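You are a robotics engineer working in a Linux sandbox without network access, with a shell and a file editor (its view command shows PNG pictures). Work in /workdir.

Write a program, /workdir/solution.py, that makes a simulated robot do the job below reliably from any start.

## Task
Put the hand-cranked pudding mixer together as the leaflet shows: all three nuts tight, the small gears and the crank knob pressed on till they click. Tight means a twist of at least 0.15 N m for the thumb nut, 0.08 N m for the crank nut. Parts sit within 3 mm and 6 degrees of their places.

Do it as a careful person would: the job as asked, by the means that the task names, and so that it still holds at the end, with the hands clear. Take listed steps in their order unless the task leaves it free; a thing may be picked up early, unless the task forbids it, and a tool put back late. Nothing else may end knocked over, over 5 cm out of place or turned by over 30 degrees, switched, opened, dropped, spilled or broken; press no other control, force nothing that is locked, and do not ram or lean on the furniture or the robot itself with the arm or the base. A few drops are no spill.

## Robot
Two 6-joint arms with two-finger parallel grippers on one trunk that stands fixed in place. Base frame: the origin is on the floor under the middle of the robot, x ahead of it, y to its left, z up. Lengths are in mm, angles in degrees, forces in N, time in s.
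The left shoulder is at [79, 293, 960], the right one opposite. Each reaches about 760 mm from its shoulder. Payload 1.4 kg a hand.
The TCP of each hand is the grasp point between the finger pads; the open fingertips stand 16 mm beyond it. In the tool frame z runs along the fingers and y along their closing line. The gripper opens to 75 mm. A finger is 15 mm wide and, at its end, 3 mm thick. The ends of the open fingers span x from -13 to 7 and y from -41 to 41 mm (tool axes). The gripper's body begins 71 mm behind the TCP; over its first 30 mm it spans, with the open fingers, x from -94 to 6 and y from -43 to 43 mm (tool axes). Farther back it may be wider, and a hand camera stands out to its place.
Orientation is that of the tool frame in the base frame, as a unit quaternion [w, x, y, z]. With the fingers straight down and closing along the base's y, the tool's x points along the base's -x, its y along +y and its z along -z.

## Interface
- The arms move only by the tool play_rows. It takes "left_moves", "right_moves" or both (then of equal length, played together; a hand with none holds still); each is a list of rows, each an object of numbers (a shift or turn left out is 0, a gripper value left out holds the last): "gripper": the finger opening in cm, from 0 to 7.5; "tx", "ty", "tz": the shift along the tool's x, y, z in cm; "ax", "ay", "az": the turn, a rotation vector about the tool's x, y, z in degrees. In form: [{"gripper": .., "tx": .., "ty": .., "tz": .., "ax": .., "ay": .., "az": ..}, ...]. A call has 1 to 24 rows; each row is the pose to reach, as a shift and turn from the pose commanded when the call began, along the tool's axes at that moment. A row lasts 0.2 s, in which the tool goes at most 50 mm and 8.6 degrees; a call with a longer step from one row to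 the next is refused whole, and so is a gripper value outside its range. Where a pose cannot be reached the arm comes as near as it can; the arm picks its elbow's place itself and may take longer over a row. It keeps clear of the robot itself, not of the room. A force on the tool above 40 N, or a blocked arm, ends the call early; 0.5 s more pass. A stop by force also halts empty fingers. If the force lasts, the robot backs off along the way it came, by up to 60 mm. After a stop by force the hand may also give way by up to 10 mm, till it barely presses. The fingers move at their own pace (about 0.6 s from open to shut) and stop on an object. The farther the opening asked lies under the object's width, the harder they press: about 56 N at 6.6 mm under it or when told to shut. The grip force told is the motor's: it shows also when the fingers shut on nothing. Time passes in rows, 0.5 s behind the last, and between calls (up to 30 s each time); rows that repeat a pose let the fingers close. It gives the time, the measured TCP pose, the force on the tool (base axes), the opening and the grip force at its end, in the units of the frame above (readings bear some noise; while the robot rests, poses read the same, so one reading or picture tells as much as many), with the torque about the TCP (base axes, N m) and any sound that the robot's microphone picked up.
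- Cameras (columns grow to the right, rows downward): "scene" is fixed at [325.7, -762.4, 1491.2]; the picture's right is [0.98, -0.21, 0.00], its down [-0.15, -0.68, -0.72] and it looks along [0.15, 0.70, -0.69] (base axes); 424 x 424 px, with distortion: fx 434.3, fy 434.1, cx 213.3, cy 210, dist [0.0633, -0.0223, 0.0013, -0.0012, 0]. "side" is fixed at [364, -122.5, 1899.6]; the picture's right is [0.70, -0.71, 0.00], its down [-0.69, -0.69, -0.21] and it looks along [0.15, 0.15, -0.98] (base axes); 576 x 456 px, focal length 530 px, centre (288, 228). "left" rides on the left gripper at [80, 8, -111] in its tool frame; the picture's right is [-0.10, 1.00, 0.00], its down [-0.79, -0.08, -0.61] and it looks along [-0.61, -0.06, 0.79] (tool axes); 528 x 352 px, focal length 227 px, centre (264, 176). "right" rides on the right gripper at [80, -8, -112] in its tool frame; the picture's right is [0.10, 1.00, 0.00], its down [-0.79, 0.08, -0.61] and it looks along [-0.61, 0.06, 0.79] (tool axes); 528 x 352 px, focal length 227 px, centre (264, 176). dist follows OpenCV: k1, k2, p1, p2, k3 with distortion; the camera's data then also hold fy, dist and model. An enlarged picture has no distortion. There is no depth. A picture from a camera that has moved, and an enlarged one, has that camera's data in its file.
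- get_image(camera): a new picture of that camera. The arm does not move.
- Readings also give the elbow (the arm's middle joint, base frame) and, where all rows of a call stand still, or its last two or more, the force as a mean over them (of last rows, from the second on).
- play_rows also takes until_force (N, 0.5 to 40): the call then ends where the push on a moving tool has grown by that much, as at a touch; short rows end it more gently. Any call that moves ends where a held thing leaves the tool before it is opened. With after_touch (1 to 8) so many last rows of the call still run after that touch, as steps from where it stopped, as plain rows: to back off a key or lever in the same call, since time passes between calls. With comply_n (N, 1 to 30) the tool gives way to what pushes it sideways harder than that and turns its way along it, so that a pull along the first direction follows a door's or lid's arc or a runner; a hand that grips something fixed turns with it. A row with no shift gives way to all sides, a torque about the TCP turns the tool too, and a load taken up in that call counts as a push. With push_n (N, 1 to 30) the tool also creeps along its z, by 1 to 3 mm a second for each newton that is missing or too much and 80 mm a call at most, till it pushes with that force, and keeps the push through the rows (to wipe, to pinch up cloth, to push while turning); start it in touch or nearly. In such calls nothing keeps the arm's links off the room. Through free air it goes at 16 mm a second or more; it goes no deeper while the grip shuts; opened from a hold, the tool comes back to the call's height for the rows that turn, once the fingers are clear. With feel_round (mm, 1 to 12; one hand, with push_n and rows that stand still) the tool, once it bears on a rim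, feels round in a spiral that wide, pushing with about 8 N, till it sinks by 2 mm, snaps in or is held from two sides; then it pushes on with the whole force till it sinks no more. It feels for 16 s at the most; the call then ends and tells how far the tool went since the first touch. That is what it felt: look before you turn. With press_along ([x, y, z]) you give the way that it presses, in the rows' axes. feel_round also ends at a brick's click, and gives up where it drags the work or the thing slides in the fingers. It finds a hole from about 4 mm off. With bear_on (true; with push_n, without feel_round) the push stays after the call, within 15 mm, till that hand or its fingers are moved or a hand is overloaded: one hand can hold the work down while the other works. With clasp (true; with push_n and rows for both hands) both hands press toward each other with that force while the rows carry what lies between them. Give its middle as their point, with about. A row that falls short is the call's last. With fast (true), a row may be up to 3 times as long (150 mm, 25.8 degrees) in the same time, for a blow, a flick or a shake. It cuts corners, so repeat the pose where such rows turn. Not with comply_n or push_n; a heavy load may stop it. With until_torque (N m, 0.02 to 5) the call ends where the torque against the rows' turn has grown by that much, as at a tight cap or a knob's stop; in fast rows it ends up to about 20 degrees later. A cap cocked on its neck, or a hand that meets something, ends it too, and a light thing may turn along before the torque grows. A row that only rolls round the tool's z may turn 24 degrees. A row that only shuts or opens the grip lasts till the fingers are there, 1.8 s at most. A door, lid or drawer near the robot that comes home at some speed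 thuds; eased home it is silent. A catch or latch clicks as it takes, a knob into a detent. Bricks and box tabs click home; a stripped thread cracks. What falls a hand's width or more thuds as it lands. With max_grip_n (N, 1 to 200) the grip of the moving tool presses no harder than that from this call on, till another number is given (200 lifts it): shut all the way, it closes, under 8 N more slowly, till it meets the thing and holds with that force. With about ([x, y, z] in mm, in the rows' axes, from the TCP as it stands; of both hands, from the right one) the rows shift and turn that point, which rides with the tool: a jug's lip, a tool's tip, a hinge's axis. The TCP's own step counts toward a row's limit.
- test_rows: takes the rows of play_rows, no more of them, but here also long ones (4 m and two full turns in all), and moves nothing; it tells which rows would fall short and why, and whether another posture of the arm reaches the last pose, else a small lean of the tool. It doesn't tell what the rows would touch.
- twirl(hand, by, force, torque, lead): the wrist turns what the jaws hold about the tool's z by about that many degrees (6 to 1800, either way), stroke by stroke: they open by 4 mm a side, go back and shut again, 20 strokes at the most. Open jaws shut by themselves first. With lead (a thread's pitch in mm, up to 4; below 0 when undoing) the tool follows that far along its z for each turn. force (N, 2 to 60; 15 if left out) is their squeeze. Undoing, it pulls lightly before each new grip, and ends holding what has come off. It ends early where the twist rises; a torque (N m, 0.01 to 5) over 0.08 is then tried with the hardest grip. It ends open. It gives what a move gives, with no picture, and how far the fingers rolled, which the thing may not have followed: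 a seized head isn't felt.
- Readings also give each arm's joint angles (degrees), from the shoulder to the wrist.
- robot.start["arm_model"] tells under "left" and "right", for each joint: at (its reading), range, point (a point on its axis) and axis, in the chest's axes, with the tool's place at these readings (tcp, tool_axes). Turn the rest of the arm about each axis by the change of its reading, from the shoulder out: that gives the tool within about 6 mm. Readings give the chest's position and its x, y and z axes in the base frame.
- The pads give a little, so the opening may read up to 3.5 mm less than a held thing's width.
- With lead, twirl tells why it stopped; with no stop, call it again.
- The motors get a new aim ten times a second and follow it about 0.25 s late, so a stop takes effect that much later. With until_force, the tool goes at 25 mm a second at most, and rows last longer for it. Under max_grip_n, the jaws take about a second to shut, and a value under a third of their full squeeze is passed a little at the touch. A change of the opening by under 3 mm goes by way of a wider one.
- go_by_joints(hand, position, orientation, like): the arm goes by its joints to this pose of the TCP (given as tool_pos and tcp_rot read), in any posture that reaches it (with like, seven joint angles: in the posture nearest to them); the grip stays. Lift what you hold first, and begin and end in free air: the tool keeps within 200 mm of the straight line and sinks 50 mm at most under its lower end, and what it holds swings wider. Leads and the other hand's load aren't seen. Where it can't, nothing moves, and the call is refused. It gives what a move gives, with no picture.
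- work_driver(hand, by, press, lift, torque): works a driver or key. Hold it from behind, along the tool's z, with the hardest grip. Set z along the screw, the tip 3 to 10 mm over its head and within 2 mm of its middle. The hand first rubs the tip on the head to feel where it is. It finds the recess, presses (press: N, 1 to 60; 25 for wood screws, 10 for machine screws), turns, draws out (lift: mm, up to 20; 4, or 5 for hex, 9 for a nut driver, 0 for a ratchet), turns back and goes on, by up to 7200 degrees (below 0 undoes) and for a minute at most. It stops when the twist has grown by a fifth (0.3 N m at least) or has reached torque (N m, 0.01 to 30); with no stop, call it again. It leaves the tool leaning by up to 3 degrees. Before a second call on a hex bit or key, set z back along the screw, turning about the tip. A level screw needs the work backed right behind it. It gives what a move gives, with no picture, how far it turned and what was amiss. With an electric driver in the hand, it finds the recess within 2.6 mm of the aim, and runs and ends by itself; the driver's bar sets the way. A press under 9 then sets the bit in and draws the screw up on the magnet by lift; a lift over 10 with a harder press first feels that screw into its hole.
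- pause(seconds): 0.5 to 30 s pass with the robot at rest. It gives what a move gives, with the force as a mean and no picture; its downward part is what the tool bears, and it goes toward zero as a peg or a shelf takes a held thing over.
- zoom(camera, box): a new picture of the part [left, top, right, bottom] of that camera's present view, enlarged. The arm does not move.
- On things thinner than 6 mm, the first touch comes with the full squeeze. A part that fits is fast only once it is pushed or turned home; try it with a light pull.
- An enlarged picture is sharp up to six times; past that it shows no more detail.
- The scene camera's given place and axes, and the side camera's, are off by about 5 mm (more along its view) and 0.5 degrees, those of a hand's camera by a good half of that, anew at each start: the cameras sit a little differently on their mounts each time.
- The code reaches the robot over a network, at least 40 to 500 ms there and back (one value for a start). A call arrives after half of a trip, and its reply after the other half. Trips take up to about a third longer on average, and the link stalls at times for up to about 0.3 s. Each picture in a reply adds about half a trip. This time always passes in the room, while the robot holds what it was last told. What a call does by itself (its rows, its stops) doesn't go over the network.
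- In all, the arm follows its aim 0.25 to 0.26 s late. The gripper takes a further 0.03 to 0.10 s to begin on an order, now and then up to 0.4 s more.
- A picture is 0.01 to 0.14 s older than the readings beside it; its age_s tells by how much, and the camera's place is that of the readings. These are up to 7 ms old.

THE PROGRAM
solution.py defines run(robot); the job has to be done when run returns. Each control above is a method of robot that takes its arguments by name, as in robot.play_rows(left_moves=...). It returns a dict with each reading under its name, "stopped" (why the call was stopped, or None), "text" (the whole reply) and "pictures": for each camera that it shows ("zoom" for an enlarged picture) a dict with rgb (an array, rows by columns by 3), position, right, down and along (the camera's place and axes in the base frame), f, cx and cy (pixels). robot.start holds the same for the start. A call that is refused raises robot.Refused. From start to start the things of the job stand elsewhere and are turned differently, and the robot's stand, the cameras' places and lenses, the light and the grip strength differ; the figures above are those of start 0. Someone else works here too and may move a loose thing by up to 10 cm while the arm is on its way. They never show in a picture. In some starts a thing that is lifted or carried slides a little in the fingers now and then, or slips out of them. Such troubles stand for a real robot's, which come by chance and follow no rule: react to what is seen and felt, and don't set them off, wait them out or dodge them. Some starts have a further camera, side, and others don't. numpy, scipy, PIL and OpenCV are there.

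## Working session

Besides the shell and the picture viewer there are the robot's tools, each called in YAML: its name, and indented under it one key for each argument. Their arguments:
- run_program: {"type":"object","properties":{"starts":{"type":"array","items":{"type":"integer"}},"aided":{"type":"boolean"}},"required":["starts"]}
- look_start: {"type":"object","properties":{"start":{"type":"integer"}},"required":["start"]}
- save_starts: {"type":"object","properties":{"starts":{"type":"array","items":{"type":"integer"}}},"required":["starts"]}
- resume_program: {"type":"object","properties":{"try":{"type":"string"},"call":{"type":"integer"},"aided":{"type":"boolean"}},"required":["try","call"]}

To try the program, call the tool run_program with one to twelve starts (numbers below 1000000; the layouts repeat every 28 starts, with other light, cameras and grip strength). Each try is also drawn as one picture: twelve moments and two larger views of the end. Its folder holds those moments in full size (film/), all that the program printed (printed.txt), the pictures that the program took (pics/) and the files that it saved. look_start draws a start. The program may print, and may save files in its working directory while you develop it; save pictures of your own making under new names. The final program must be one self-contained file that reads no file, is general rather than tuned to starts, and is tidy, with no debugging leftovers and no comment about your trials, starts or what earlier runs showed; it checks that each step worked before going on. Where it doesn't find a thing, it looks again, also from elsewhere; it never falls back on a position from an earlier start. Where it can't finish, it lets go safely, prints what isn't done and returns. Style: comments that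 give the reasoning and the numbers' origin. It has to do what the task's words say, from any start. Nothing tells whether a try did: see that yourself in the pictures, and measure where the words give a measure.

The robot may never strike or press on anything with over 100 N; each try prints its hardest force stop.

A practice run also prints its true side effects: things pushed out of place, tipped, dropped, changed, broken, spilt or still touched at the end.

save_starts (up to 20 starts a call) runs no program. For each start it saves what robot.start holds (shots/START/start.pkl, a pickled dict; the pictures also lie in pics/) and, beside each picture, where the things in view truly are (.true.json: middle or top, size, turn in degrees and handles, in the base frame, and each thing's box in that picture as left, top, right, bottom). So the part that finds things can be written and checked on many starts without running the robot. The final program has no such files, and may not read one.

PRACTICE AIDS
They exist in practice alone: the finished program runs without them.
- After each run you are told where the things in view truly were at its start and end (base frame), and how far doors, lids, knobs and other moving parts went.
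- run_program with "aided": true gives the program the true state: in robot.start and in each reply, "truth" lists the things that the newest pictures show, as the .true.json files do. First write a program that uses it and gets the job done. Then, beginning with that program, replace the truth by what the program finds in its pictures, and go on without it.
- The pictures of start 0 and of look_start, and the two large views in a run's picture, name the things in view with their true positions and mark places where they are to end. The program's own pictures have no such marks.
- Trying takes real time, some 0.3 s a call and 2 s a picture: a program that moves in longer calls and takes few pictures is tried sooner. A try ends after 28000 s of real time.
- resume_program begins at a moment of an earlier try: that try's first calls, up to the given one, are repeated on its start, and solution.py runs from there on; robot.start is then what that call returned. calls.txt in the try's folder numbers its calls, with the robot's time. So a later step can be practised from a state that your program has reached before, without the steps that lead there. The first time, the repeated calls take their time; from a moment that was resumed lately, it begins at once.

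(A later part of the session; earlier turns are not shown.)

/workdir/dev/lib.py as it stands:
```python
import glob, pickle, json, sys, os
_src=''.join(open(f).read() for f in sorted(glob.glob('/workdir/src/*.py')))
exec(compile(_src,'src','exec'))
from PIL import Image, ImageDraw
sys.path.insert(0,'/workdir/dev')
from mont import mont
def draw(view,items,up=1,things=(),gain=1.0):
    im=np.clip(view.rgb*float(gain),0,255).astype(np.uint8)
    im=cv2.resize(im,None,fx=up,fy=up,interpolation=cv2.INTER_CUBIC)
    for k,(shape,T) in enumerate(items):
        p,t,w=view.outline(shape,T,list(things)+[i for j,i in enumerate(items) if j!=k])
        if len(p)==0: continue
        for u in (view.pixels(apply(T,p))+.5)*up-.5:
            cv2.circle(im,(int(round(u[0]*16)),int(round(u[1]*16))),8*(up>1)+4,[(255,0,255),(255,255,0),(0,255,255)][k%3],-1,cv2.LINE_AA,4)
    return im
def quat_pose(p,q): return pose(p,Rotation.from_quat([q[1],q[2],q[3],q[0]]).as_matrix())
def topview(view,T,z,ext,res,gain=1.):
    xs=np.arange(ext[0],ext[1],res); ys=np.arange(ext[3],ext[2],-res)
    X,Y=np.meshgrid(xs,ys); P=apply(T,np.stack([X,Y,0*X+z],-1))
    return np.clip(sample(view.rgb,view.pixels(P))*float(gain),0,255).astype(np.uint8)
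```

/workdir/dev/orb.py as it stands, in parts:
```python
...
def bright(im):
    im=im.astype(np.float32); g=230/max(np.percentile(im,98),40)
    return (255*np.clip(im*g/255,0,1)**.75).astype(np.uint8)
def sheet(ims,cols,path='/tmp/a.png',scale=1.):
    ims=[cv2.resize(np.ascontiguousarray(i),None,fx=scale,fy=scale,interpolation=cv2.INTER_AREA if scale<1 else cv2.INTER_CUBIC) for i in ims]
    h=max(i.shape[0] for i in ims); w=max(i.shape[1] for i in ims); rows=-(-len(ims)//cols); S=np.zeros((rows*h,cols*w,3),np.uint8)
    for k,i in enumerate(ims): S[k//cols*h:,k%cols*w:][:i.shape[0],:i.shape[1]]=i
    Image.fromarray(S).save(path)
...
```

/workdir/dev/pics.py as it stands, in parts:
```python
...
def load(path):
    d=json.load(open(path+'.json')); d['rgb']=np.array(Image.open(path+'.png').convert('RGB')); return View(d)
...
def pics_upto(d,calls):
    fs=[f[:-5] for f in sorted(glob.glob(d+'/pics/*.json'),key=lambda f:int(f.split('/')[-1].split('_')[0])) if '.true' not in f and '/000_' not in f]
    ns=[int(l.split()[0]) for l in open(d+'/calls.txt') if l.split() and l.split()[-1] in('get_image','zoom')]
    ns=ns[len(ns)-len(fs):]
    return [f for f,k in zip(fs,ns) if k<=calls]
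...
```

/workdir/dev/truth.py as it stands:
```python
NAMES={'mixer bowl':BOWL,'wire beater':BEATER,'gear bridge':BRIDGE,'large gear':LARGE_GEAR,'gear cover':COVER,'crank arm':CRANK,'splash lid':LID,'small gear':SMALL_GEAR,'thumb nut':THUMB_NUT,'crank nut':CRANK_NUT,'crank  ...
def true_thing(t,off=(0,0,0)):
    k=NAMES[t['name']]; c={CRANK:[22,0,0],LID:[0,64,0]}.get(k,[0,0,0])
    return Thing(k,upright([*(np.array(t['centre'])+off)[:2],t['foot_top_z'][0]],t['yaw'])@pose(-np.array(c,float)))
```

```bash
cd /workdir; for f in dev/build.py dev/tap.py dev/state.py dev/x3.py dev/x4.py dev/dry.py dev/dry2.sh dev/pics.py dev/log.sh dev/stats.py; do echo "#### $f"; cat $f; done; nproc
```

```text
#### dev/build.py
#!/usr/bin/env python3
"""build.py [exp.py [state.pkl]]  (dev build)"""
import sys,glob,pickle,base64,zlib,math
src=''.join(open(f).read() for f in sorted(glob.glob('/workdir/src/*.py')))
src+=''.join(open('/workdir/dev/'+f).read() for f in('tap.py','truth.py','state.py'))
if len(sys.argv)>2:
    raws=[open(f,'rb').read() for f in sys.argv[2:]]; blob=[base64.b64encode(zlib.compress(raw)).decode() for raw in raws]; print('call',[pickle.loads(raw)['calls'] for raw in raws])
    src+=f'BLOB={blob!r}\n'
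if len(sys.argv)>1: src+=open(sys.argv[1]).read()
compile(src,'solution','exec'); open('/workdir/solution.py','w').write(src)
#### dev/tap.py

import pickle, time
LIMIT=4500
np.set_printoptions(suppress=True, linewidth=200, precision=2)
def debug(*a):
    with open('debug.txt','a') as f: print(*a,file=f)
class Tap:
    """records calls"""
    def __init__(s, robot):
        s._r = robot; s.start = s.start0 = robot.start; s.Refused = robot.Refused; s.log = [('start', {}, None)]; s.truth = robot.start.get('truth'); s.before=0
        s.seen=list(s.truth or []); s.pics=0; s.every={}
    def __getattr__(s, name):
        f = getattr(s._r, name)
        def g(**kw):
            if time.time()-T0>LIMIT: debug('OUT OF TIME'); raise SystemError('dev time limit')
            try: r = f(**kw)
            except s.Refused as e:
                debug('REFUSED',name,e); raise
            s.log.append((name, kw, None))
            extra=[l for l in r['text'].split('\n') if not any(k in l for k in('time:','_tool_pos','_tcp_rot','_contact_force','_moment','_grip_','_joint angles','_elbow','chest','joints allow','mean force','.png','age_s','the torque grew','stops so far'))]+([r['stopped']] if r.get('stopped') and 'limit' in r['stopped'] else [])
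            if extra and name not in('get_image','zoom'): debug('   >>',len(s.log)-1+s.before,name,' | '.join(extra)[:400])
            if r.get('truth'):
                s.truth = r['truth']; names={t['name'] for t in s.truth}
                s.seen=list(s.truth)+[t for t in s.seen if t['name'] not in names]
                for t in s.truth: s.every[t['name'],tuple(t['centre'][:2])]=t
            s.last=r
            return r
        return g
#### dev/state.py
import base64, zlib
KINDS={k.name+(str(i) if i else ''):k for p in PARTS+(BOWL,TRAY,TUBE) for i,k in enumerate(stances(p))}; KN={k:n for n,k in KINDS.items()}
def dump(L,tag):
    th=L.things
    d=dict(things=[(KN[t.kind],t.T,None,t.tight) for t in th],mounted=[th.index(t) for t in L.mounted],
        start={k:L.robot.start0[k] for k in('arm_model','chest position')},busy=L.arms.index(L.busy),tried=[(KN[k],T) for k,T in L.tried],
        arms=[dict({k:getattr(a,k) for k in('errors','aim','lag','tries','mount','told_mount','hold','read','opening')},held=th.index(a.held) if a.held in th else None,
                   grip=a.grip and dict(vars(a.grip),kind=KN[a.grip.kind])) for a in L.arms],
        attrs={k:v for k,v in vars(L).items() if isinstance(v,(int,float,bool,np.ndarray,np.floating))})
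    n=len(L.robot.log)-1+L.robot.before
    d['calls']=n; pickle.dump(d,open(f'state_{tag}.pkl','wb')); debug('== STATE',tag,'call',n,'t',round(time.time()-T0))
def load_state(L,d,live=False):
    L.things=[]
    for n,T,home,tight in d['things']:
        t=Thing(KINDS[n],pose(T[:3,3],Rotation.from_matrix(T[:3,:3]).as_matrix())); t.tight=tight; L.things.append(t)
    L.mounted=[L.things[i] for i in d['mounted']]; L.busy=L.arms[d['busy']]; L.tried=[(KINDS[n],T) for n,T in d['tried']]
    L.bowl=[t for t in L.things if t.kind is BOWL][0]; vars(L).update(d['attrs'])
    for a,s in zip(L.arms,d['arms']):
        vars(a).update({k:v for k,v in s.items() if not(live and k in('read','opening'))}); a.held=None if s['held'] is None else L.things[s['held']]; a.told_mounts=[a.told_mount]
        if s['grip']: a.grip=Grip.__new__(Grip); vars(a.grip).update(s['grip'],kind=KINDS[s['grip']['kind']])
    return L
def restore(cls,robot,blob):
    st=dict(robot._r.pause(seconds=0.5))
    d=min((pickle.loads(zlib.decompress(base64.b64decode(b))) for b in blob),key=lambda d:sum(norm(a['read'][:3,3]-st[n+'_tool_pos']) for a,n in zip(d['arms'],('left','right'))))
    st.update(d['start'])
    st['pictures']={n:robot._r.get_image(camera=n)['pictures'][n] for n in('left','right')}
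    robot.start=robot.start0=st; robot.before=d['calls']+3
    return load_state(cls(robot),d,True)
def truth_near(L,kind,seat):
    T=L.robot.seen; b=[t for t in T if t['name']=='mixer bowl']
    if not b: return None
    b=b[0]
    yaw=b['yaw']+np.clip(wrap(yaw_of(L.bowl.T)-b['yaw'],180),-.5,.5)+180*(abs(wrap(yaw_of(L.bowl.T)-b['yaw']))>90)
    B=inv(upright(np.array(b['centre'])-[0,0,56],yaw))
    c=[(gap(B@shifted(true_thing(t).T,(t['centre'][2]-t['size'][2]/2-t['foot_top_z'][0])*UP),seat),t) for t in T if NAMES.get(t['name']) is kind]
    if not c: return None
    g,t=min(c,key=lambda p:norm(p[0][:3]))
    return f"{g[:3].round(1)} y{round(g[5])} t{t['tilt']}"+(f" BOWLTILT {b['tilt']}" if b['tilt'] else '')
T0=time.time(); NT=[0]
def on_trouble(L):
    NT[0]+=1; dump(L,f'trouble{NT[0]}')
    debug('   truth:','; '.join(f"{t['name']} {t['centre']} y{t['yaw']} t{t['tilt']}" for t in L.robot.seen if t['name'] in NAMES and (t['tilt']>4 or NAMES[t['name']] in L.missing() or t['name']=='mixer bowl' or any(a.held and a.held.kind is NAMES[t['name']] for a in L.arms))))
def surveyed(L):
    dump(L,'surveyed')
    tr=[t for t in L.robot.every.values() if t['name'] in NAMES]; b=[t for t in tr if t['name']=='mixer bowl']
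    if b:
        off=L.bowl.T[:3,3]+56*UP-b[0]['centre']; tr=[true_thing(t,off) for t in tr]; out=[]
        for t in L.things:
            e=min([(round(norm((t.T-x.T)[:2,3])),round(wrap(yaw_of(t.T)-yaw_of(x.T),t.kind.period or 1e-6)*(t.kind.period>20))) for x in tr if x.kind is t.kind]+[(999,0)])
            if t.kind is not TUBE and (e[0]>4 or abs(e[1])>4): out.append(f'{t.kind.name} {e}')
        debug('SURVEY off:',out,'missing',[k.name for k in L.missing()])
def final_truth(L):
    if not L.robot.truth: return
    L.robot.get_image(camera='scene')
    for t in L.mounted: debug('FINAL',t.kind.name,truth_near(L,t.kind,inv(L.bowl.T)@t.T))
def from_truth(L):
    """skip the survey"""
    L.robot.get_image(camera='scene')
    tr=[t for t in L.robot.every.values() if t['name'] in NAMES]; b=[t for t in tr if t['name']=='mixer bowl'][0]
    off=L.bowl.T[:3,3]+56*UP-b['centre']
    for t in tr[::-1]:
        th=true_thing(t,off)
        if sum(x.kind is th.kind for x in L.things)<th.kind.count and not any(overlap(th,x) for x in L.things): L.things.append(th)
    for k in L.missing():
        if k.handles: debug('NOT IN TRUTH',k.name); k.count=sum(x.kind is k for x in L.things)
def truth_of(L,thing):
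    m=apply(thing.T,thing.kind.middle); c=[t for t in L.robot.seen if NAMES.get(t['name']) is thing.kind.part]
    if not c: return None
    t=min(c,key=lambda t:norm((m-t['centre'])[:2])); return f"at {m.round()} y{round(yaw_of(thing.T))} l{round(lean_of(thing.T))} true {t['centre']} y{t['yaw']} t{t['tilt']}"
#### dev/x3.py
def trials(L,arm,seat,step,away):
    def rise():
        clear = step.entry + 7 - L.offset(arm.T @ arm.hold, seat)[2]
        arm.play(arm.line(shifted(arm.aim, (clear + arm.read[2, 3] - arm.aim[2, 3]) * UP), 4))
    err=0
    def tipped(way, slide, aside=0.0, tip=10.0):
        return seat @ pose(slide * heading(way) + (aside+err) * heading(way + 90), rot(tip * heading(way + 90)))
    def tool(T, above):
        return shifted(L.bowl.T @ T, (step.entry + above) * UP) @ inv(arm.hold)
    def see(tag,way):
        F=arm.force; b=L.bowl.T; rd=inv(L.bowl.T@seat@pose(R=rot([0,0,way])))@arm.T@arm.hold@pose(R=rot([0,0,way]))
        L.sight_both(arm)
        R=L.bowl.T@seat@pose(R=rot([0,0,way])); o=inv(R)@arm.T@arm.hold@pose(R=rot([0,0,way]))
        debug('PH',tag,'seen',gap(o,np.eye(4)).round(1),'read',gap(rd,np.eye(4))[:3].round(1),'F',(F@R[:3,:3]).round(0),'bowl',((L.bowl.T-b)[:3,3]@R[:3,:3]).round(1)[:2])
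        return o[2,3]
    inward=apply(inv(L.bowl.T@seat),arm.linkage.base); ang=math.degrees(math.atan2(inward[1],inward[0]))
    ways=sorted(range(60,360,60),key=lambda w:abs(wrap(w-ang)))
    debug('INWARD',round(ang),ways,arm.name,arm.grip.tilt,round(yaw_of(seat)),'hand',round(yaw_of(inv(L.bowl.T@seat)@arm.T)))
    for way,err in [(ways[0],0),(ways[1],0),(ways[0],1.3),(ways[0],-1.3),(ways[1],1.3),(ways[1],-1.3)]:
      for V in (0,1,2):
        try:
            L.align(arm, tipped(way, 3.5), step.entry + 5, 1, -(L.bowl.T @ seat)[:3, :3] @ heading(way))
            debug('TRY V',V,'way',way,'rel',round(wrap(way-ang)),'err',err)
            down = [tool(tipped(way, 3.5), above) for above in (3, 1, -1, -2.5, -2.5)]
            if V==0:
                back = [tool(tipped(way, 3.5 - 10.5 * k / 12, 1.2 * heading(90 * k)[1]), -2.5 - k / 6) for k in range(1, 13)]
                level = [tool(tipped(way, -7, 0, 10 - 10 * k / 7), -4.5 - k / 3) for k in range(1, 8)]
                ease = [tool(tipped(way, k - 7, 0, 0), -7) for k in range(1, 8)]
                for phase in (down + back + [back[-1]], level + [level[-1]] * 2 + ease):
                    arm.play([arm.aim_for(T) for T in phase])
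            else:
                def mk(f):
                    return [arm.aim_for(T) for T in f()]
                arm.play(mk(lambda:down))
                if V==2: see('down ',way)
                arm.play(mk(lambda:[tool(tipped(way, 3.5 - 10.5 * min(k / 8,1), min(k/3,4) * heading(45 * k)[1]), -2.5 - min(k / 6,2)) for k in range(1, 25)]))
                if V==2: see('back ',way)
                arm.play(mk(lambda:[tool(tipped(way, -7, 3*heading(45*k)[1], max(10 - k,0)), -4.5 - min(k / 4,2.5)) for k in range(1, 17)]+[tool(tipped(way, k - 7, 0, 0), -7) for k in range(1, 8)]))
            z=see('home ',way)
            debug('RESULT V',V,'rel',round(wrap(way-ang)),'err',err,z<6.5)
        except Trouble as e:
            debug('TROUBLE',e); rise(); L.find_mixer(); L.go(arm,tool(seat,25))
        rise()
    raise SystemError
def run(robot):
    robot=Tap(robot); L=Fitter(robot); L.learn_arms(); from_truth(L); L.must_search=False
    L.table=np.array([[min(apply(t.T,t.kind.rim)[:,0].min() for t in L.things)-8,L.middle[1]-560],[760,L.middle[1]+560]])
    try:
        for step in (STEPS[1],STEPS[4],STEPS[5]): L.persist(step)
        L.insert=lambda *a: trials(L,*a)
        L.persist(STEPS[6])
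    except (Trouble,SystemError) as e: debug('END',e)
#### dev/x4.py
def trials(L,arm,seat,step,away):
    for k in range(10):
        try:
            off=L.hook_on(arm,seat,step,k+2)
            debug('RESULT',step.has_started(off),off)
            if k>=9: break
            clear = step.entry + 5 - L.offset(arm.T @ arm.hold, seat)[2]
            arm.play([arm.aim] * 2 + between(arm.aim, shifted(arm.aim, (clear + arm.read[2, 3] - arm.aim[2, 3]) * UP), 4))
        except Trouble as e:
            debug('TROUBLE',e); break
    raise SystemError
def run(robot):
    robot=Tap(robot); L=restore(Fitter,robot,BLOB); L.must_search=False
    try:
        L.insert=lambda *a: trials(L,*a)
        L.persist(STEPS[6])
    except (Trouble,SystemError) as e: debug('END',e)
#### dev/dry.py
"""dry.py first last [seed]: the whole job without physics or pictures, to try the planning"""
exec(open('/workdir/dev/pics.py').read())
import traceback
LOG=[]
def debug(*a):
    if a and a[0] in('FETCH','ASIDE','WORKPLACE','WIND','TROUBLE','RIGHT','TURN'): LOG.append(' '.join(map(str,a)))
def dump(*a): pass
def on_trouble(*a): pass
def truth_near(*a): pass
def fake_play(s,aims,opening=None,after=0,**o):
    for A in aims:
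        q=s.linkage.joints(A)
        if q is None or s.linkage.spare(q)<-2: LOG.append(f'  UNREACHABLE aim {A[:3,3].round()} {traceback.extract_stack()[-3].name}/{traceback.extract_stack()[-2].name} {None if q is None else q.round()}'); break
    s.rows=getattr(s,'rows',0)+len(aims)
    if aims: s.aim=s.read=aims[-1]
    if opening is not None: s.opening=opening if opening else s.want-1
Arm.play=fake_play; Arm.rest=lambda s,seconds=0:None; Arm.close_up=lambda s,*a:None; Arm.picture=lambda s,*a:None; Arm.want=5
class Dry(Fitter):
    def look_at(s,*a,**k): return True
    def sight_mixer(s,*a,**k): return True
    def sight_held(s,*a,**k): return True
    def sight_both(s,*a,**k): return True
    def check_seated(s,*a,**k): return None
    def search(s,view,thing,*a,**k): return Fit(thing.T,1)
    def pick(s,thing,arm,grip): arm.want=grip.width; return super().pick(thing,arm,grip)
    def sight_offset(s,*a): pass
    def insert(s,arm,seat,step,away):
        if step.kind is CRANK: s.hook_on(arm,seat,step,0)
        s.align(arm,seat,step.entry+5,1,away); s.lower(arm,seat,step.rest)
    def square_crank(s): step=STEPS[8]; s.turn_crank(s.seats_of(step)[0],10); s.turn_crank(s.seats_of(step)[0],0)
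    def wind(s,nut,step):
        seat=min(step.seats,key=lambda seat:norm(s.offset(nut.T,seat)[:3])); arm,grip,first,last=s.winding(seat,nut.kind)
        if first-last<150 or grip.tilt: debug('WIND',arm.name,grip.tilt,round(first-last))
        s.go(arm,shifted(levelled(s.bowl.T@seat,first),(step.rest+20)*UP)@inv(grip.hold),grip.gape); nut.tight=True; nut.T=s.bowl.T@seat
def layout(n,seed=0):
    r=type('R',(),{})(); r.start=pickle.load(open(f'/workdir/shots/{n}/start.pkl','rb')); r.seen=[]
    L=Dry(r); seen={}
    for f in glob.glob(f'/workdir/shots/{n}/pics/*.true.json')+glob.glob(f'/workdir/runs/*_start{n}/pics/0*.true.json'):
        d=json.load(open(f))
        for t in d if isinstance(d,list) else d.get('things',[]):
            if t['name'] in NAMES and sum(k[0]==NAMES[t['name']].name for k in seen)<NAMES[t['name']].count and not any(k[0]==NAMES[t['name']].name and norm(np.subtract(k[1],t['centre']))<5 for k in seen): seen[NAMES[t['name']].name,tuple(t['centre'])]=t
    L.things=[true_thing(t) for t in seen.values()]; L.bowl=[t for t in L.things if t.kind is BOWL][0]; L.middle=L.bowl.T[:3,3].copy(); L.furthest=L.middle[0]+100
    rng=np.random.default_rng(seed*100+n)
    front={1:301,3:251,6:347,9:245,12:352,13:316,14:303,2:244,5:247,8:249,11:347}.get(n,min(apply(t.T,t.kind.rim)[:,0].min() for t in L.things)-8); mid={4:-230}.get(n,L.middle[1]); L.table=np.array([[front,mid-580],[max(apply(t.T,t.kind.middle)[0] for t in L.things),mid+580]])
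    def drop(th,near,rad):
        rel=Relief([t for t in L.things if t is not th])
        for _ in range(3000):
            p=np.array([*(near[:2]+rng.uniform(-rad,rad,2)),0]); p[2]=rel.under(p); T=upright(p,rng.uniform(0,360))
            if p[2]<TABLE+5 and front+20<p[0]<L.middle[0]+150 and rel.under(apply(T,th.kind.points),10).max()<p[2]+.5: th.T=T; return True
    for k in L.missing():
        if k.handles:
            while k in L.missing(): th=Thing(k,np.eye(4)); drop(th,L.middle+[-100,0,0],250); L.things.append(th)
    if seed:
        for i in rng.permutation(len(L.loose()))[:5]: th=L.loose()[i]; drop(th,th.T[:3,3],80)
    for a in L.arms: a.reply={a.name+'_grip_force':0}
    L.busy=L.arms[0]
    for a in L.arms: L.park(a)
    return L
if __name__=='__main__':
  for n in range(int(sys.argv[1]),int(sys.argv[2])+1):
    LOG.clear(); t0=time.time(); L=layout(n,int(sys.argv[3]) if len(sys.argv)>3 else 0); res='ok'
    try:
        for step in STEPS:
            for k in range(3):
                try: L.do(step); break
                except Trouble as e:
                    LOG.append('TROUBLE '+str(e)+' in '+'/'.join(f.name for f in traceback.extract_tb(e.__traceback__)[2:]))
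                    if k==2: raise
                    L.free_hand(); L.find_mixer()
                    if L.workplace is not None and not L.at_workplace(): L.workplace=None
        for a in L.arms: L.park(a)
    except Trouble as e: res='FAIL '+str(e)+' in '+'/'.join(f.name for f in traceback.extract_tb(e.__traceback__)[2:])
    print(n,res,'asides',sum(l.startswith('ASIDE') for l in LOG),'rows',sum(getattr(a,'rows',0) for a in L.arms),round(time.time()-t0),'s',flush=True)
    for l in LOG:
        if l.startswith(('  UNR','WIND','TROUBLE','WORK')) or res!='ok' and l in LOG[-3:] or os.environ.get('V'): print('    ',l)
#### dev/dry2.sh
#!/bin/bash
cd /workdir
OMP_NUM_THREADS=1 timeout 560 python3 dev/dry.py 0 9 $1 > /tmp/d0.txt 2>&1 &
OMP_NUM_THREADS=1 timeout 560 python3 dev/dry.py 10 19 $1 > /tmp/d1.txt 2>&1; wait; cat /tmp/d0.txt /tmp/d1.txt | awk '/^[0-9]+ ok/{printf "%s:%s ", $1,$4; next}{print "\n" $0}' | grep -v '^$' | cut -c1-200
#### dev/pics.py
exec(open('/workdir/dev/orb.py').read())
KK={k.name:k for k in PARTS+(BOWL,TRAY,TUBE)}
def load(path):
    d=json.load(open(path+'.json')); d['rgb']=np.array(Image.open(path+'.png').convert('RGB')); return View(d)
exec(open('/workdir/dev/tap.py').read().split('def debug')[0]); exec(open('/workdir/dev/truth.py').read()); exec(open('/workdir/dev/state.py').read())
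def world(path,start=0,cls=Fitter):
    st=pickle.load(open(path,'rb')); r=type('R',(),{})(); r.start=pickle.load(open(f'/workdir/shots/{start}/start.pkl','rb')); r.start.update(st['start']); r.seen=[]
    return load_state(cls(r),st)
def view_of(a,path,opening):
    v=load(path); a.read=v.told@inv(a.told_mount); a.opening=opening; v.T=a.T@a.mount; v.cover=a.cover(); return v
def debug(*a): print(*a)
def pics_upto(d,calls):
    fs=[f[:-5] for f in sorted(glob.glob(d+'/pics/*.json'),key=lambda f:int(f.split('/')[-1].split('_')[0])) if '.true' not in f and '/000_' not in f]
    ns=[int(l.split()[0]) for l in open(d+'/calls.txt') if l.split() and l.split()[-1] in('get_image','zoom')]
    ns=ns[len(ns)-len(fs):]
    return [f for f,k in zip(fs,ns) if k<=calls]
def at_state(run,tag,n=2,back=0):
    d=f'/workdir/runs/{run}'; L=world(f'{d}/state_{tag}.pkl'); fs=pics_upto(d,pickle.load(open(f'{d}/state_{tag}.pkl','rb'))['calls'])
    a=L.busy; fs=fs[len(fs)-n-back:len(fs)-back]
    return L,a,[view_of(a,f,a.opening) for f in fs]
def overlay(L,a,v,up=1,gain=1,extra=()):
    items=[(L.mixer(),L.bowl.T)]+([(a.held.shape,v.T@inv(a.mount)@a.hold)] if a.held else [])+list(extra)
    v=copy.copy(v); v.cover=v.cover[:1]
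    return draw(v,items,up,gain=gain)
#### dev/log.sh
#!/bin/bash
# log.sh run_start  -> the main events
grep -E "^(FETCH|ASIDE|WORKPLACE|BOWL|TROUBLE|   truth|SURVEY|SEATED|WIND|THE END|bearer|== STATE trouble|Traceback)|STUCK" runs/$1/debug.txt | awk '/^STUCK/{n++;next}{if(n)print "  stuck x" n; n=0; print}' | sed 's/  */ /g; s/\[ /[/g; s/ \]/]/g' | cut -c1-${2:-200}
#### dev/stats.py
import sys,re,glob,collections
D=collections.defaultdict(list)
for pat in sys.argv[1:]:
  for f in sorted(glob.glob(f'/workdir/runs/{pat}*/debug.txt')):
    cur=None
    for l in open(f):
        m=re.match(r'FETCH (.*) \[.*\] (left|right) (-?\d+)',l)
        if m: cur=[m[1],int(m[3]),0]
        elif cur and l.startswith('STUCK'): cur[2]+=1
        elif cur and l.startswith('ON'): D[cur[0]].append((cur[1],str(cur[2]))); cur=None
        elif cur and l.startswith('TROUBLE'):
            if cur[2]: D[cur[0]].append((cur[1],f'{cur[2]}F'))
            cur=None
for k,v in D.items():
    print(k,' | '.join(f"{t}: "+','.join(s for tt,s in v if tt==t) for t in sorted({t for t,_ in v})))
2
```

```bash
cd /workdir; ls runs | tail -30 | tr '\n' ' '; for s in 28 32 34 35 37 41 42 44; do echo "=== $s"; grep -E "^(TROUBLE|   truth|THE END|SURVEY)|OUT OF" runs/038_start$s/debug.txt | cut -c1-260; done
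```

```text
035_start7 036_start0 036_start1 036_start12 036_start13 036_start14 036_start16 036_start18 036_start19 036_start3 036_start4 036_start6 036_start9 037_start10 037_start15 037_start2 037_start3 038_start28 038_start32 038_start34 038_start35 038_start37 038_start41 038_start42 038_start44 039_start34 039_start37 039_start42 039_start44 040_start42 === 28
SURVEY off: ['beater (5, 0)', 'crank arm (5, 1)'] missing []
THE END []
=== 32
SURVEY off: ['crank knob (6, 0)'] missing []
TROUBLE the right arm can't reach [656. -41. 754.]
   truth: mixer bowl [419.0, -154.0, 776.0] y-55.0 t0
THE END []
=== 34
SURVEY off: ['beater (5, 0)', 'large gear (1, -15)'] missing []
THE END []
=== 35
SURVEY off: ['tray (5, 0)'] missing []
TROUBLE the crank knob is not where it was
   truth: mixer bowl [635.0, 46.0, 776.0] y-94.0 t0; crank knob [468.0, -30.0, 738.0] y21.0 t0
SURVEY off: ['tray (5, 0)'] missing []
TROUBLE the right arm can't reach [523. -15. 884.]
   truth: mixer bowl [465.0, -10.0, 776.0] y-93.0 t0; splash lid [401.0, -8.0, 818.0] y87.0 t0; splash lid [534.0, -15.0, 856.0] y-92.0 t10
TROUBLE the right arm can't reach [524. -17. 881.]
   truth: mixer bowl [465.0, -10.0, 776.0] y-93.0 t0; splash lid [401.0, -8.0, 818.0] y87.0 t0; splash lid [483.0, -295.0, 748.0] y150.0 t0
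TROUBLE the right arm can't reach [525. -18. 882.]
   truth: mixer bowl [465.0, -10.0, 776.0] y-93.0 t0; splash lid [401.0, -8.0, 818.0] y87.0 t0; splash lid [463.0, -258.0, 748.0] y-90.0 t0
TROUBLE the right arm was stopped: a row fell short
   truth: mixer bowl [465.0, -10.0, 776.0] y-93.0 t0; splash lid [401.0, -8.0, 818.0] y87.0 t0; splash lid [530.0, -15.0, 859.0] y-92.0 t0
TROUBLE the right arm can't reach [527. -20. 876.]
   truth: mixer bowl [465.0, -10.0, 776.0] y-93.0 t0; splash lid [401.0, -8.0, 818.0] y87.0 t0; splash lid [531.0, -15.0, 858.0] y-92.0 t1
TROUBLE the right arm can't reach [524. -18. 882.]
   truth: mixer bowl [465.0, -10.0, 776.0] y-93.0 t0; splash lid [401.0, -8.0, 818.0] y87.0 t0; splash lid [485.0, -297.0, 749.0] y150.0 t0
TROUBLE the right arm can't reach [525. -18. 883.]
   truth: mixer bowl [465.0, -10.0, 776.0] y-93.0 t0; splash lid [401.0, -8.0, 818.0] y87.0 t0; splash lid [461.0, -257.0, 751.0] y-89.0 t0
TROUBLE the right arm was stopped on its way: stopped in row 17 (right hand): the held thing left the tool; the commanded pose is now the measured one
   truth: mixer bowl [465.0, -10.0, 776.0] y-93.0 t0; splash lid [401.0, -8.0, 818.0] y87.0 t0; splash lid [462.0, -292.0, 742.0] y-176.0 t4
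THE END ['splash lid']
=== 37
SURVEY off: ['tray (7, 0)', 'beater (7, 1)', 'large gear (0, 15)'] missing []
TROUBLE the crank arm is not where it was
   truth: mixer bowl [548.0, 144.0, 776.0] y-90.0 t0; crank arm [372.0, 152.0, 731.0] y79.0 t0
SURVEY off: ['tray (9, 0)', 'beater (7, 1)', 'thumb nut (5, 0)', 'large gear (2, 15)'] missing []
TROUBLE the crank arm does not go on
   truth: mixer bowl [437.0, 72.0, 776.0] y-111.0 t0; crank arm [450.0, 91.0, 863.0] y52.0 t2
TROUBLE there is no place to put the crank arm
   truth: mixer bowl [437.0, 72.0, 776.0] y-111.0 t0; crank arm [451.0, 94.0, 859.0] y46.0 t18
SURVEY off: ['bowl (0, -21)', 'tray (125, 0)', 'tray (134, -1)', 'splash lid (65, 0)', 'splash lid (135, 0)', 'cover (131, 0)', 'bridge (128, -2)', 'beater (85, -28)', 'thumb nut (125, 0)', 'thumb nut (132, 0)', 'small gear (84, 14)', 'crank nut (131, 0)', 'cr
SURVEY off: ['bowl (0, -22)', 'tray (127, 0)', 'tray (135, -1)', 'splash lid (67, 0)', 'splash lid (136, 0)', 'cover (131, -1)', 'bridge (128, -3)', 'beater (85, -29)', 'thumb nut (124, 0)', 'thumb nut (132, 0)', 'small gear (84, 13)', 'crank nut (133, 0)', 'c
THE END ['crank arm', 'crank nut', 'crank knob', 'splash lid']
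=== 41
SURVEY off: ['splash lid (5, 1)', 'splash lid (5, 1)', 'bridge (5, 1)'] missing []
TROUBLE the bowl is not where it was
   truth: mixer bowl [417.0, 85.0, 776.0] y-116.0 t0; wire beater [624.0, -183.0, 776.0] y81.0 t0; wire beater [408.0, 16.0, 868.0] y88.0 t1
TROUBLE the right arm was stopped on its way: stopped in row 18 (right hand): the held thing left the tool; the commanded pose is now the measured one
   truth: mixer bowl [413.0, 64.0, 776.0] y-118.0 t0; wire beater [381.0, 11.0, 805.0] y-143.0 t102; wire beater [395.0, 33.0, 779.0] y92.0 t2
SURVEY off: ['bowl (0, -24)', 'tray (176, 1)', 'tray (178, 0)', 'splash lid (89, 1)', 'cover (177, 0)', 'splash lid (173, 1)', 'bridge (173, 1)', 'thumb nut (83, 0)', 'thumb nut (177, 0)', 'crank nut (175, 0)', 'beater (158, 4)', 'large gear (173, 0)', 'small 
SURVEY off: ['bowl (0, -24)', 'tray (176, 1)', 'tray (178, 0)', 'splash lid (89, 1)', 'cover (177, 0)', 'splash lid (173, 1)', 'bridge (173, 1)', 'thumb nut (83, 0)', 'thumb nut (177, 0)', 'crank nut (175, 0)', 'beater (158, 4)', 'large gear (173, 0)', 'small 
THE END ['beater', 'bridge', 'thumb nut', 'small gear', 'large gear', 'cover', 'crank arm', 'crank nut', 'crank knob', 'splash lid']
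=== 42
SURVEY off: [] missing []
TROUBLE the thumb nut is just out of reach in this grip
   truth: mixer bowl [478.0, 197.0, 776.0] y-103.0 t0
TROUBLE the large gear is just out of reach in this grip
   truth: mixer bowl [478.0, 197.0, 776.0] y-104.0 t0
THE END []
=== 44
SURVEY off: ['beater (5, 0)', 'thumb nut (5, 0)', 'crank arm (6, -1)'] missing []
TROUBLE the splash lid is just out of reach in this grip
   truth: mixer bowl [414.0, 57.0, 776.0] y-92.0 t0
THE END []
```

```bash
cd /workdir; for f in runs/0[2-4]*/debug.txt; do if grep -q "left the tool\|has slipped" $f; then echo "== $f"; grep -B6 -m2 "TROUBLE.*\(left the tool\|has slipped\)" $f | grep -E "^(FETCH|ASIDE|TROUBLE|held|   >>)" | cut -c1-170; grep -A2 -m2 "TROUBLE.*\(left the tool\|has slipped\)" $f | grep truth | cut -c1-260; fi; done; ls -d runs/03[2-8]* | wc -l
```

```text
== runs/034_start2/debug.txt
held 0.74 [-0.03  0.11  0.9  -0.14 -0.18 -0.56] 22.6
   >> 953 play_rows stopped in row 8 (left hand): the held thing left the tool; the commanded pose is now the measured one
TROUBLE the left arm was stopped on its way: stopped in row 8 (left hand): the held thing left the tool; the commanded pose is now the measured one
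   truth: mixer bowl [438.0, 43.0, 776.0] y-97.0 t0; crank nut [287.0, 179.0, 726.0] y163.0 t180
== runs/035_start4/debug.txt
held 0.86 [-0.23 -0.06 -0.07 -0.11 -0.16 -0.25] 6.9
   >> 79 play_rows stopped in row 9 (right hand): the held thing left the tool; the commanded pose is now the measured one
TROUBLE the right arm was stopped on its way: stopped in row 9 (right hand): the held thing left the tool; the commanded pose is now the measured one
   >> 403 play_rows stops so far: 1, the hardest at 40 N
   >> 404 play_rows stops so far: 1, the hardest at 40 N
   >> 405 play_rows stops so far: 1, the hardest at 40 N
TROUBLE the crank arm has slipped in the fingers
   truth: mixer bowl [412.0, -170.0, 776.0] y-47.0 t0; gear bridge [377.0, 75.0, 751.0] y83.0 t0
   truth: mixer bowl [412.0, -169.0, 776.0] y-47.0 t0; crank arm [394.0, -157.0, 873.0] y135.0 t10
== runs/036_start1/debug.txt
held 0.78 [ 0.15  0.02 -1.01 -0.19 -0.23  0.21] 58.5
   >> 127 play_rows stopped in row 8 (left hand): the held thing left the tool; the commanded pose is now the measured one
TROUBLE the left arm was stopped on its way: stopped in row 8 (left hand): the held thing left the tool; the commanded pose is now the measured one
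   truth: mixer bowl [583.0, 82.0, 776.0] y90.0 t0; gear cover [439.0, 118.0, 731.0] y-61.0 t0
== runs/037_start3/debug.txt
held 0.64 [ 0.55 -0.22 -1.22  0.75  0.15  1.25] 27.3
   >> 355 play_rows stopped in row 10 (right hand): the held thing left the tool; the commanded pose is now the measured one
TROUBLE the right arm was stopped on its way: stopped in row 10 (right hand): the held thing left the tool; the commanded pose is now the measured one
   truth: mixer bowl [427.0, 54.0, 776.0] y-95.0 t0; crank arm [461.0, -245.0, 736.0] y-107.0 t90
== runs/038_start35/debug.txt
held 0.82 [ 0.18  0.03  0.3   0.29  0.03 -0.3 ] 18.2
TROUBLE the right arm can't reach [525. -18. 883.]
held 0.82 [-0.03  0.06  0.15  0.07 -0.09 -0.01] 18.2
   >> 1203 play_rows stopped in row 17 (right hand): the held thing left the tool; the commanded pose is now the measured one
TROUBLE the right arm was stopped on its way: stopped in row 17 (right hand): the held thing left the tool; the commanded pose is now the measured one
   truth: mixer bowl [465.0, -10.0, 776.0] y-93.0 t0; splash lid [401.0, -8.0, 818.0] y87.0 t0; splash lid [462.0, -292.0, 742.0] y-176.0 t4
== runs/038_start41/debug.txt
   >> 270 play_rows right hand out of reach, approached as far as the arm can: row 1 (row 1: the arm is stretched; short by 8.0 mm and 1.0 degrees)
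held 0.76 [ 1.76 -2.42 -1.6   1.06  4.46 -0.71] 4.6
   >> 274 play_rows stopped in row 18 (right hand): the held thing left the tool; the commanded pose is now the measured one
TROUBLE the right arm was stopped on its way: stopped in row 18 (right hand): the held thing left the tool; the commanded pose is now the measured one
   truth: mixer bowl [413.0, 64.0, 776.0] y-118.0 t0; wire beater [381.0, 11.0, 805.0] y-143.0 t102; wire beater [395.0, 33.0, 779.0] y92.0 t2
== runs/038_start44/debug.txt
43
```

```bash
cd /workdir; grep -n "FETCH beater" runs/038_start41/debug.txt; awk '/FETCH beater/{n++} n>=2' runs/038_start41/debug.txt | head -60 | cut -c1-220; cat runs/038_start41/printed.txt | head -20
```

```text
74:FETCH beater [ 644. -369.  724.] right 30 2.5 0.2
97:FETCH beater [ 419. -381.  723.] right 20 1.7 0.0
125:FETCH beater [ 644. -179.  724.] right 30 2.5 0.1
FETCH beater [ 419. -381.  723.] right 20 1.7 0.0
look beater 0.81 [-0.7  -0.08 -0.38  0.03  0.2   0.02]
down [-0.36 -0.49 -0.65 -0.01 -0.19 -0.05]
look beater 0.78 [ 0.38 -0.06 -0.13 -0.03 -0.12 -0.  ]
shut [ 0.15 -0.65 -0.21  0.09 -0.21 -0.02] 6.4 52.8
held 0.75 [-1.62  0.28 -0.2  -0.19 -0.11  0.06] 6.4
held 0.74 [-0.09 -0.01  0.22 -0.03  0.   -0.14] 6.4
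mixer 0 0.75 [ 1.36 -0.05  0.16  0.17  0.12 -0.16] 720.6 True
align [-0.6  -2.04 -3.47 -0.33 -0.    0.4 ] [-0.15  1.12 -0.54  0.1  -0.02 -0.15]
held 0.75 [-0.01  0.06  0.01 -0.07 -0.   -0.02] 6.4
mixer 0 0.75 [ 0.06  0.41 -0.58 -0.01  0.05  0.02] 720.0 False
align [ 1.47 -0.08  1.31 -0.01 -0.24  0.3 ] [ 0.3   1.21  0.48  0.05 -0.15  0.08]
held 0.75 [-0.04  0.01  0.03 -0.03 -0.04 -0.04] 6.4
mixer 0 0.76 [-0.1  -0.04 -0.06  0.01  0.03  0.01] 719.9 False
align [ 1.88  0.74  0.24  0.29 -0.16 -0.01] [ 0.73  1.19  0.71  0.1  -0.12 -0.04]
held 0.76 [-0.08 -0.03  0.15 -0.01  0.04 -0.14] 6.4
mixer 0 0.76 [-0.34  0.46 -0.18 -0.04 -0.03  0.02] 719.7 False
  at [ 0.91 -0.27 14.04  0.08 -0.22  0.21] F [-2.4 -2.5 -0.3] true [-0.2  0.  15. ] y0 t0
held 0.77 [-0.04 -0.04  0.07  0.01 -0.01 -0.12] 6.4
mixer 0 0.74 [-0.22  0.45  0.09  0.    0.01  0.04] 719.8 False
  at [ 0.3  -0.14  3.78  0.04 -0.06  0.37] F [-0.9 -1.6  0. ] true [-1.1  0.3  4. ] y0 t0
held 0.8 [ 0.06 -0.06 -0.04  0.03  0.05 -0.07] 6.4
mixer 0 0.74 [-0.75  0.61 -0.67 -0.02  0.06  0.05] 719.2 False
  at [ 0.35 -0.16 -0.74 -0.02 -0.03  0.44] F [-3.1 -3.1  4.6] true [-1.1  0.3  0. ] y0 t0
ON beater 0
mixer 0 0.75 [ 0.82 -0.39  1.47  0.06 -0.18  0.16] 720.6 True
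SEATED beater 0.8 [ 1.09 -0.24 -0.68  0.02 -0.31  0.22] true [-0.2  0.2  0. ] y0 t0
== STATE beater0 call 262 t 941
FETCH beater [ 644. -179.  724.] right 30 2.5 0.1
look beater 0.78 [10.56  1.91  1.04 -0.03 -0.14  0.04]
down [-3.11  0.48 -1.87  0.08  0.62  0.02]
look beater 0.79 [ 6.35  1.14  0.84  0.12 -0.21  0.01]
down [-6.85 -1.   -4.81 -0.08  0.87 -0.28]
   >> 270 play_rows right hand out of reach, approached as far as the arm can: row 1 (row 1: the arm is stretched; short by 8.0 mm and 1.0 degrees)
down [-3.69  0.01 -0.05  0.18 -0.06 -0.2 ]
shut [11.26  2.48 15.51  1.01 -4.25 -0.22] 4.6 53.1
held 0.76 [ 1.76 -2.42 -1.6   1.06  4.46 -0.71] 4.6
   >> 274 play_rows stopped in row 18 (right hand): the held thing left the tool; the commanded pose is now the measured one
TROUBLE the right arm was stopped on its way: stopped in row 18 (right hand): the held thing left the tool; the commanded pose is now the measured one
== STATE trouble2 call 274 t 973
   truth: mixer bowl [413.0, 64.0, 776.0] y-118.0 t0; wire beater [381.0, 11.0, 805.0] y-143.0 t102; wire beater [395.0, 33.0, 779.0] y92.0 t2
mixer 12 0.72 [-0.97 -1.52 -0.52 -0.17 -0.04 -0.19] 720.1 True
== STATE surveyed call 483 t 1355
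SURVEY off: ['bowl (0, -24)', 'tray (176, 1)', 'tray (178, 0)', 'splash lid (89, 1)', 'cover (177, 0)', 'splash lid (173, 1)', 'bridge (173, 1)', 'thumb nut (83, 0)', 'thumb nut (177, 0)', 'crank nut (175, 0)', 'beater (
mixer 12 0.71 [ 0.25  0.22  0.13  0.02 -0.02 -0.02] 720.2 True
== STATE surveyed call 674 t 1687
SURVEY off: ['bowl (0, -24)', 'tray (176, 1)', 'tray (178, 0)', 'splash lid (89, 1)', 'cover (177, 0)', 'splash lid (173, 1)', 'bridge (173, 1)', 'thumb nut (83, 0)', 'thumb nut (177, 0)', 'crank nut (175, 0)', 'beater (
THE END ['beater', 'bridge', 'thumb nut', 'small gear', 'large gear', 'cover', 'crank arm', 'crank nut', 'crank knob', 'splash lid']
FINAL beater [0.2 1.4 0. ] y0 t2
Trying again: the bowl is not where it was.
Trying again: the right arm was stopped on its way: stopped in row 18 (right hand): the held thing left the tool; the commanded pose is now the measured one.
Giving up: a beater is not to be found. Not fitted: beater, bridge, thumb nut, small gear, large gear, cover, crank arm, crank nut, crank knob, splash lid.
```

```bash
cd /workdir; sed -n 262,276p runs/038_start41/calls.txt; cat dev/orb.py dev/mont.py; ls runs/038_start41/pics | sed -n 1,5p
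```

```text
262 446.9 s zoom
263 451.0 s play_rows
264 452.6 s play_rows
265 452.9 s zoom
266 454.7 s play_rows
267 456.3 s play_rows
268 456.6 s zoom
269 457.7 s play_rows
270 458.8 s play_rows
271 460.2 s play_rows
272 462.0 s play_rows
273 462.2 s zoom
274 467.1 s play_rows
275 468.4 s pause
276 470.5 s play_rows
exec(open('/workdir/dev/lib.py').read()); exec(open('/workdir/dev/ba.py').read())
np.set_printoptions(suppress=True,linewidth=250,precision=2)
def orbits(name,runs=None):
    """[(truth pose, [views])]"""
    res=[]
    for f in sorted(glob.glob('/workdir/runs/*/out.pkl')):
        if runs and not any(r in f for r in runs): continue
        out=pickle.load(open(f,'rb'))
        if not isinstance(out,dict) or 'off' not in out: continue
        O=[o for o in out['orbit'] if o[2]['name']==name]
        if not O: continue
        t=O[0][2]; T=upright([*(np.array(t['centre'])+out['off'])[:2],t['foot_top_z'][0]],t['yaw'])
        vs=[View(p,None,[(finger_shape(75,False),inv(out['mount'][h]))]) for h,p,_ in O]
        res.append((T,vs,t))
    return res
def upr(v,im):
    """turn the picture so that up is up"""
    return im[::-1,::-1] if v.T[2,1]>0 else im
def bright(im):
    im=im.astype(np.float32); g=230/max(np.percentile(im,98),40)
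    return (255*np.clip(im*g/255,0,1)**.75).astype(np.uint8)
def sheet(ims,cols,path='/tmp/a.png',scale=1.):
    ims=[cv2.resize(np.ascontiguousarray(i),None,fx=scale,fy=scale,interpolation=cv2.INTER_AREA if scale<1 else cv2.INTER_CUBIC) for i in ims]
    h=max(i.shape[0] for i in ims); w=max(i.shape[1] for i in ims); rows=-(-len(ims)//cols); S=np.zeros((rows*h,cols*w,3),np.uint8)
    for k,i in enumerate(ims): S[k//cols*h:,k%cols*w:][:i.shape[0],:i.shape[1]]=i
    Image.fromarray(S).save(path)
def crop(v,im,T,r,h,size=260,up=1):
    c=(v.pixels(apply(T,[0,0,h/2]))+.5)*up; s=v.scale(T[:3,3])*math.hypot(r,h/2)*1.1*up; k=size/2/s
    return upr(v,cv2.warpAffine(im,np.array([[k,0,size/2-k*c[0]],[0,k,size/2-k*c[1]]]),(size,size),flags=cv2.INTER_CUBIC))
import sys
from PIL import Image, ImageDraw
def mont(files,out,cols=3,size=None):
    ims=[Image.open(f).convert('RGB') if isinstance(f,str) else Image.fromarray(f) for f in files]
    if size: ims=[i.resize((int(i.size[0]*size),int(i.size[1]*size)),Image.LANCZOS) for i in ims]
    w=max(i.size[0] for i in ims); h=max(i.size[1] for i in ims)
    W=Image.new('RGB',(w*min(cols,len(ims)),h*((len(ims)+cols-1)//cols)))
    for k,(i,f) in enumerate(zip(ims,files)):
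        if isinstance(f,str): ImageDraw.Draw(i).text((2,2),f.split('/')[-1][:-4],fill='yellow')
        W.paste(i,((k%cols)*w,(k//cols)*h))
    W.save(out)
if __name__=='__main__':
    mont(sys.argv[3:],'/tmp/a.png',int(sys.argv[1]),float(sys.argv[2]))
000_left.json
000_left.png
000_right.json
000_right.png
000_scene.json
```

```bash
cd /workdir; cat > /tmp/t1.py <<'E'
exec(open('/workdir/dev/pics.py').read())
d='/workdir/runs/038_start41'
fs=pics_upto(d,273)[-3:]
print(fs)
for f in fs:
    tj=json.load(open(f+'.true.json'))
    for t in (tj if isinstance(tj,list) else tj['things']):
        if 'beater' in t['name']: print(f[-12:],t['centre'],t['tilt'],t['yaw'])
    print(json.load(open(f+'.json'))['position'])
sheet([bright(np.array(Image.open(f+'.png').convert('RGB'))) for f in fs],3)
E
python3 /tmp/t1.py
```

```text
['/workdir/runs/038_start41/pics/304_zoom', '/workdir/runs/038_start41/pics/307_zoom', '/workdir/runs/038_start41/pics/312_zoom']Traceback (most recent call last):
  File "/tmp/t1.py", line 6, in <module>
    tj=json.load(open(f+'.true.json'))
                 ~~~~^^^^^^^^^^^^^^^^
FileNotFoundError: [Errno 2] No such file or directory: '/workdir/runs/038_start41/pics/304_zoom.true.json'
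```

View /tmp/a.png

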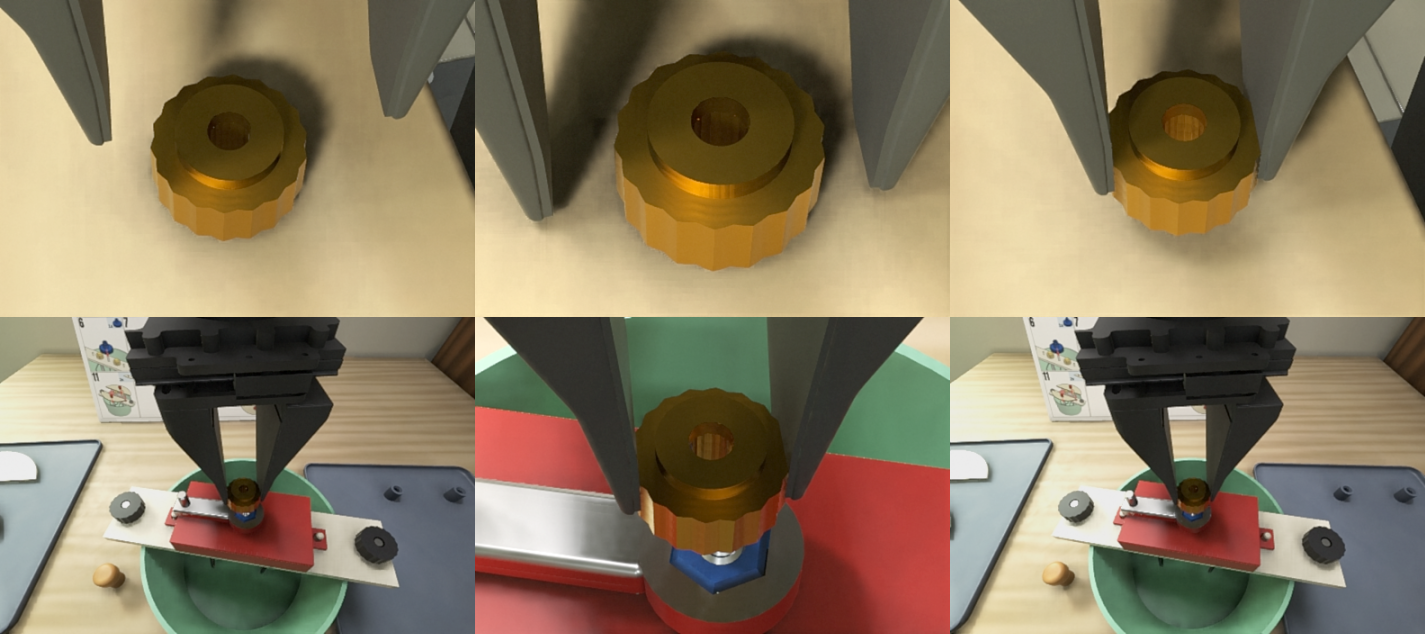

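```bash
cd /workdir; cat > /tmp/t1.py <<'E'
exec(open('/workdir/dev/pics.py').read())
d='/workdir/runs/038_start41'
fs=pics_upto(d,273)[-3:]
print(fs)
for f in fs:
    print(json.load(open(f+'.json'))['position'])
sheet([bright(np.array(Image.open(f+'.png').convert('RGB')))[::-1,::-1] for f in fs],3)
E
python3 /tmp/t1.py
```

```text
['/workdir/runs/038_start41/pics/304_zoom', '/workdir/runs/038_start41/pics/307_zoom', '/workdir/runs/038_start41/pics/312_zoom']
[506.8, -203.6, 909.0]
[513.2, -203.2, 877.8]
[535.9, -199.5, 912.3]
```

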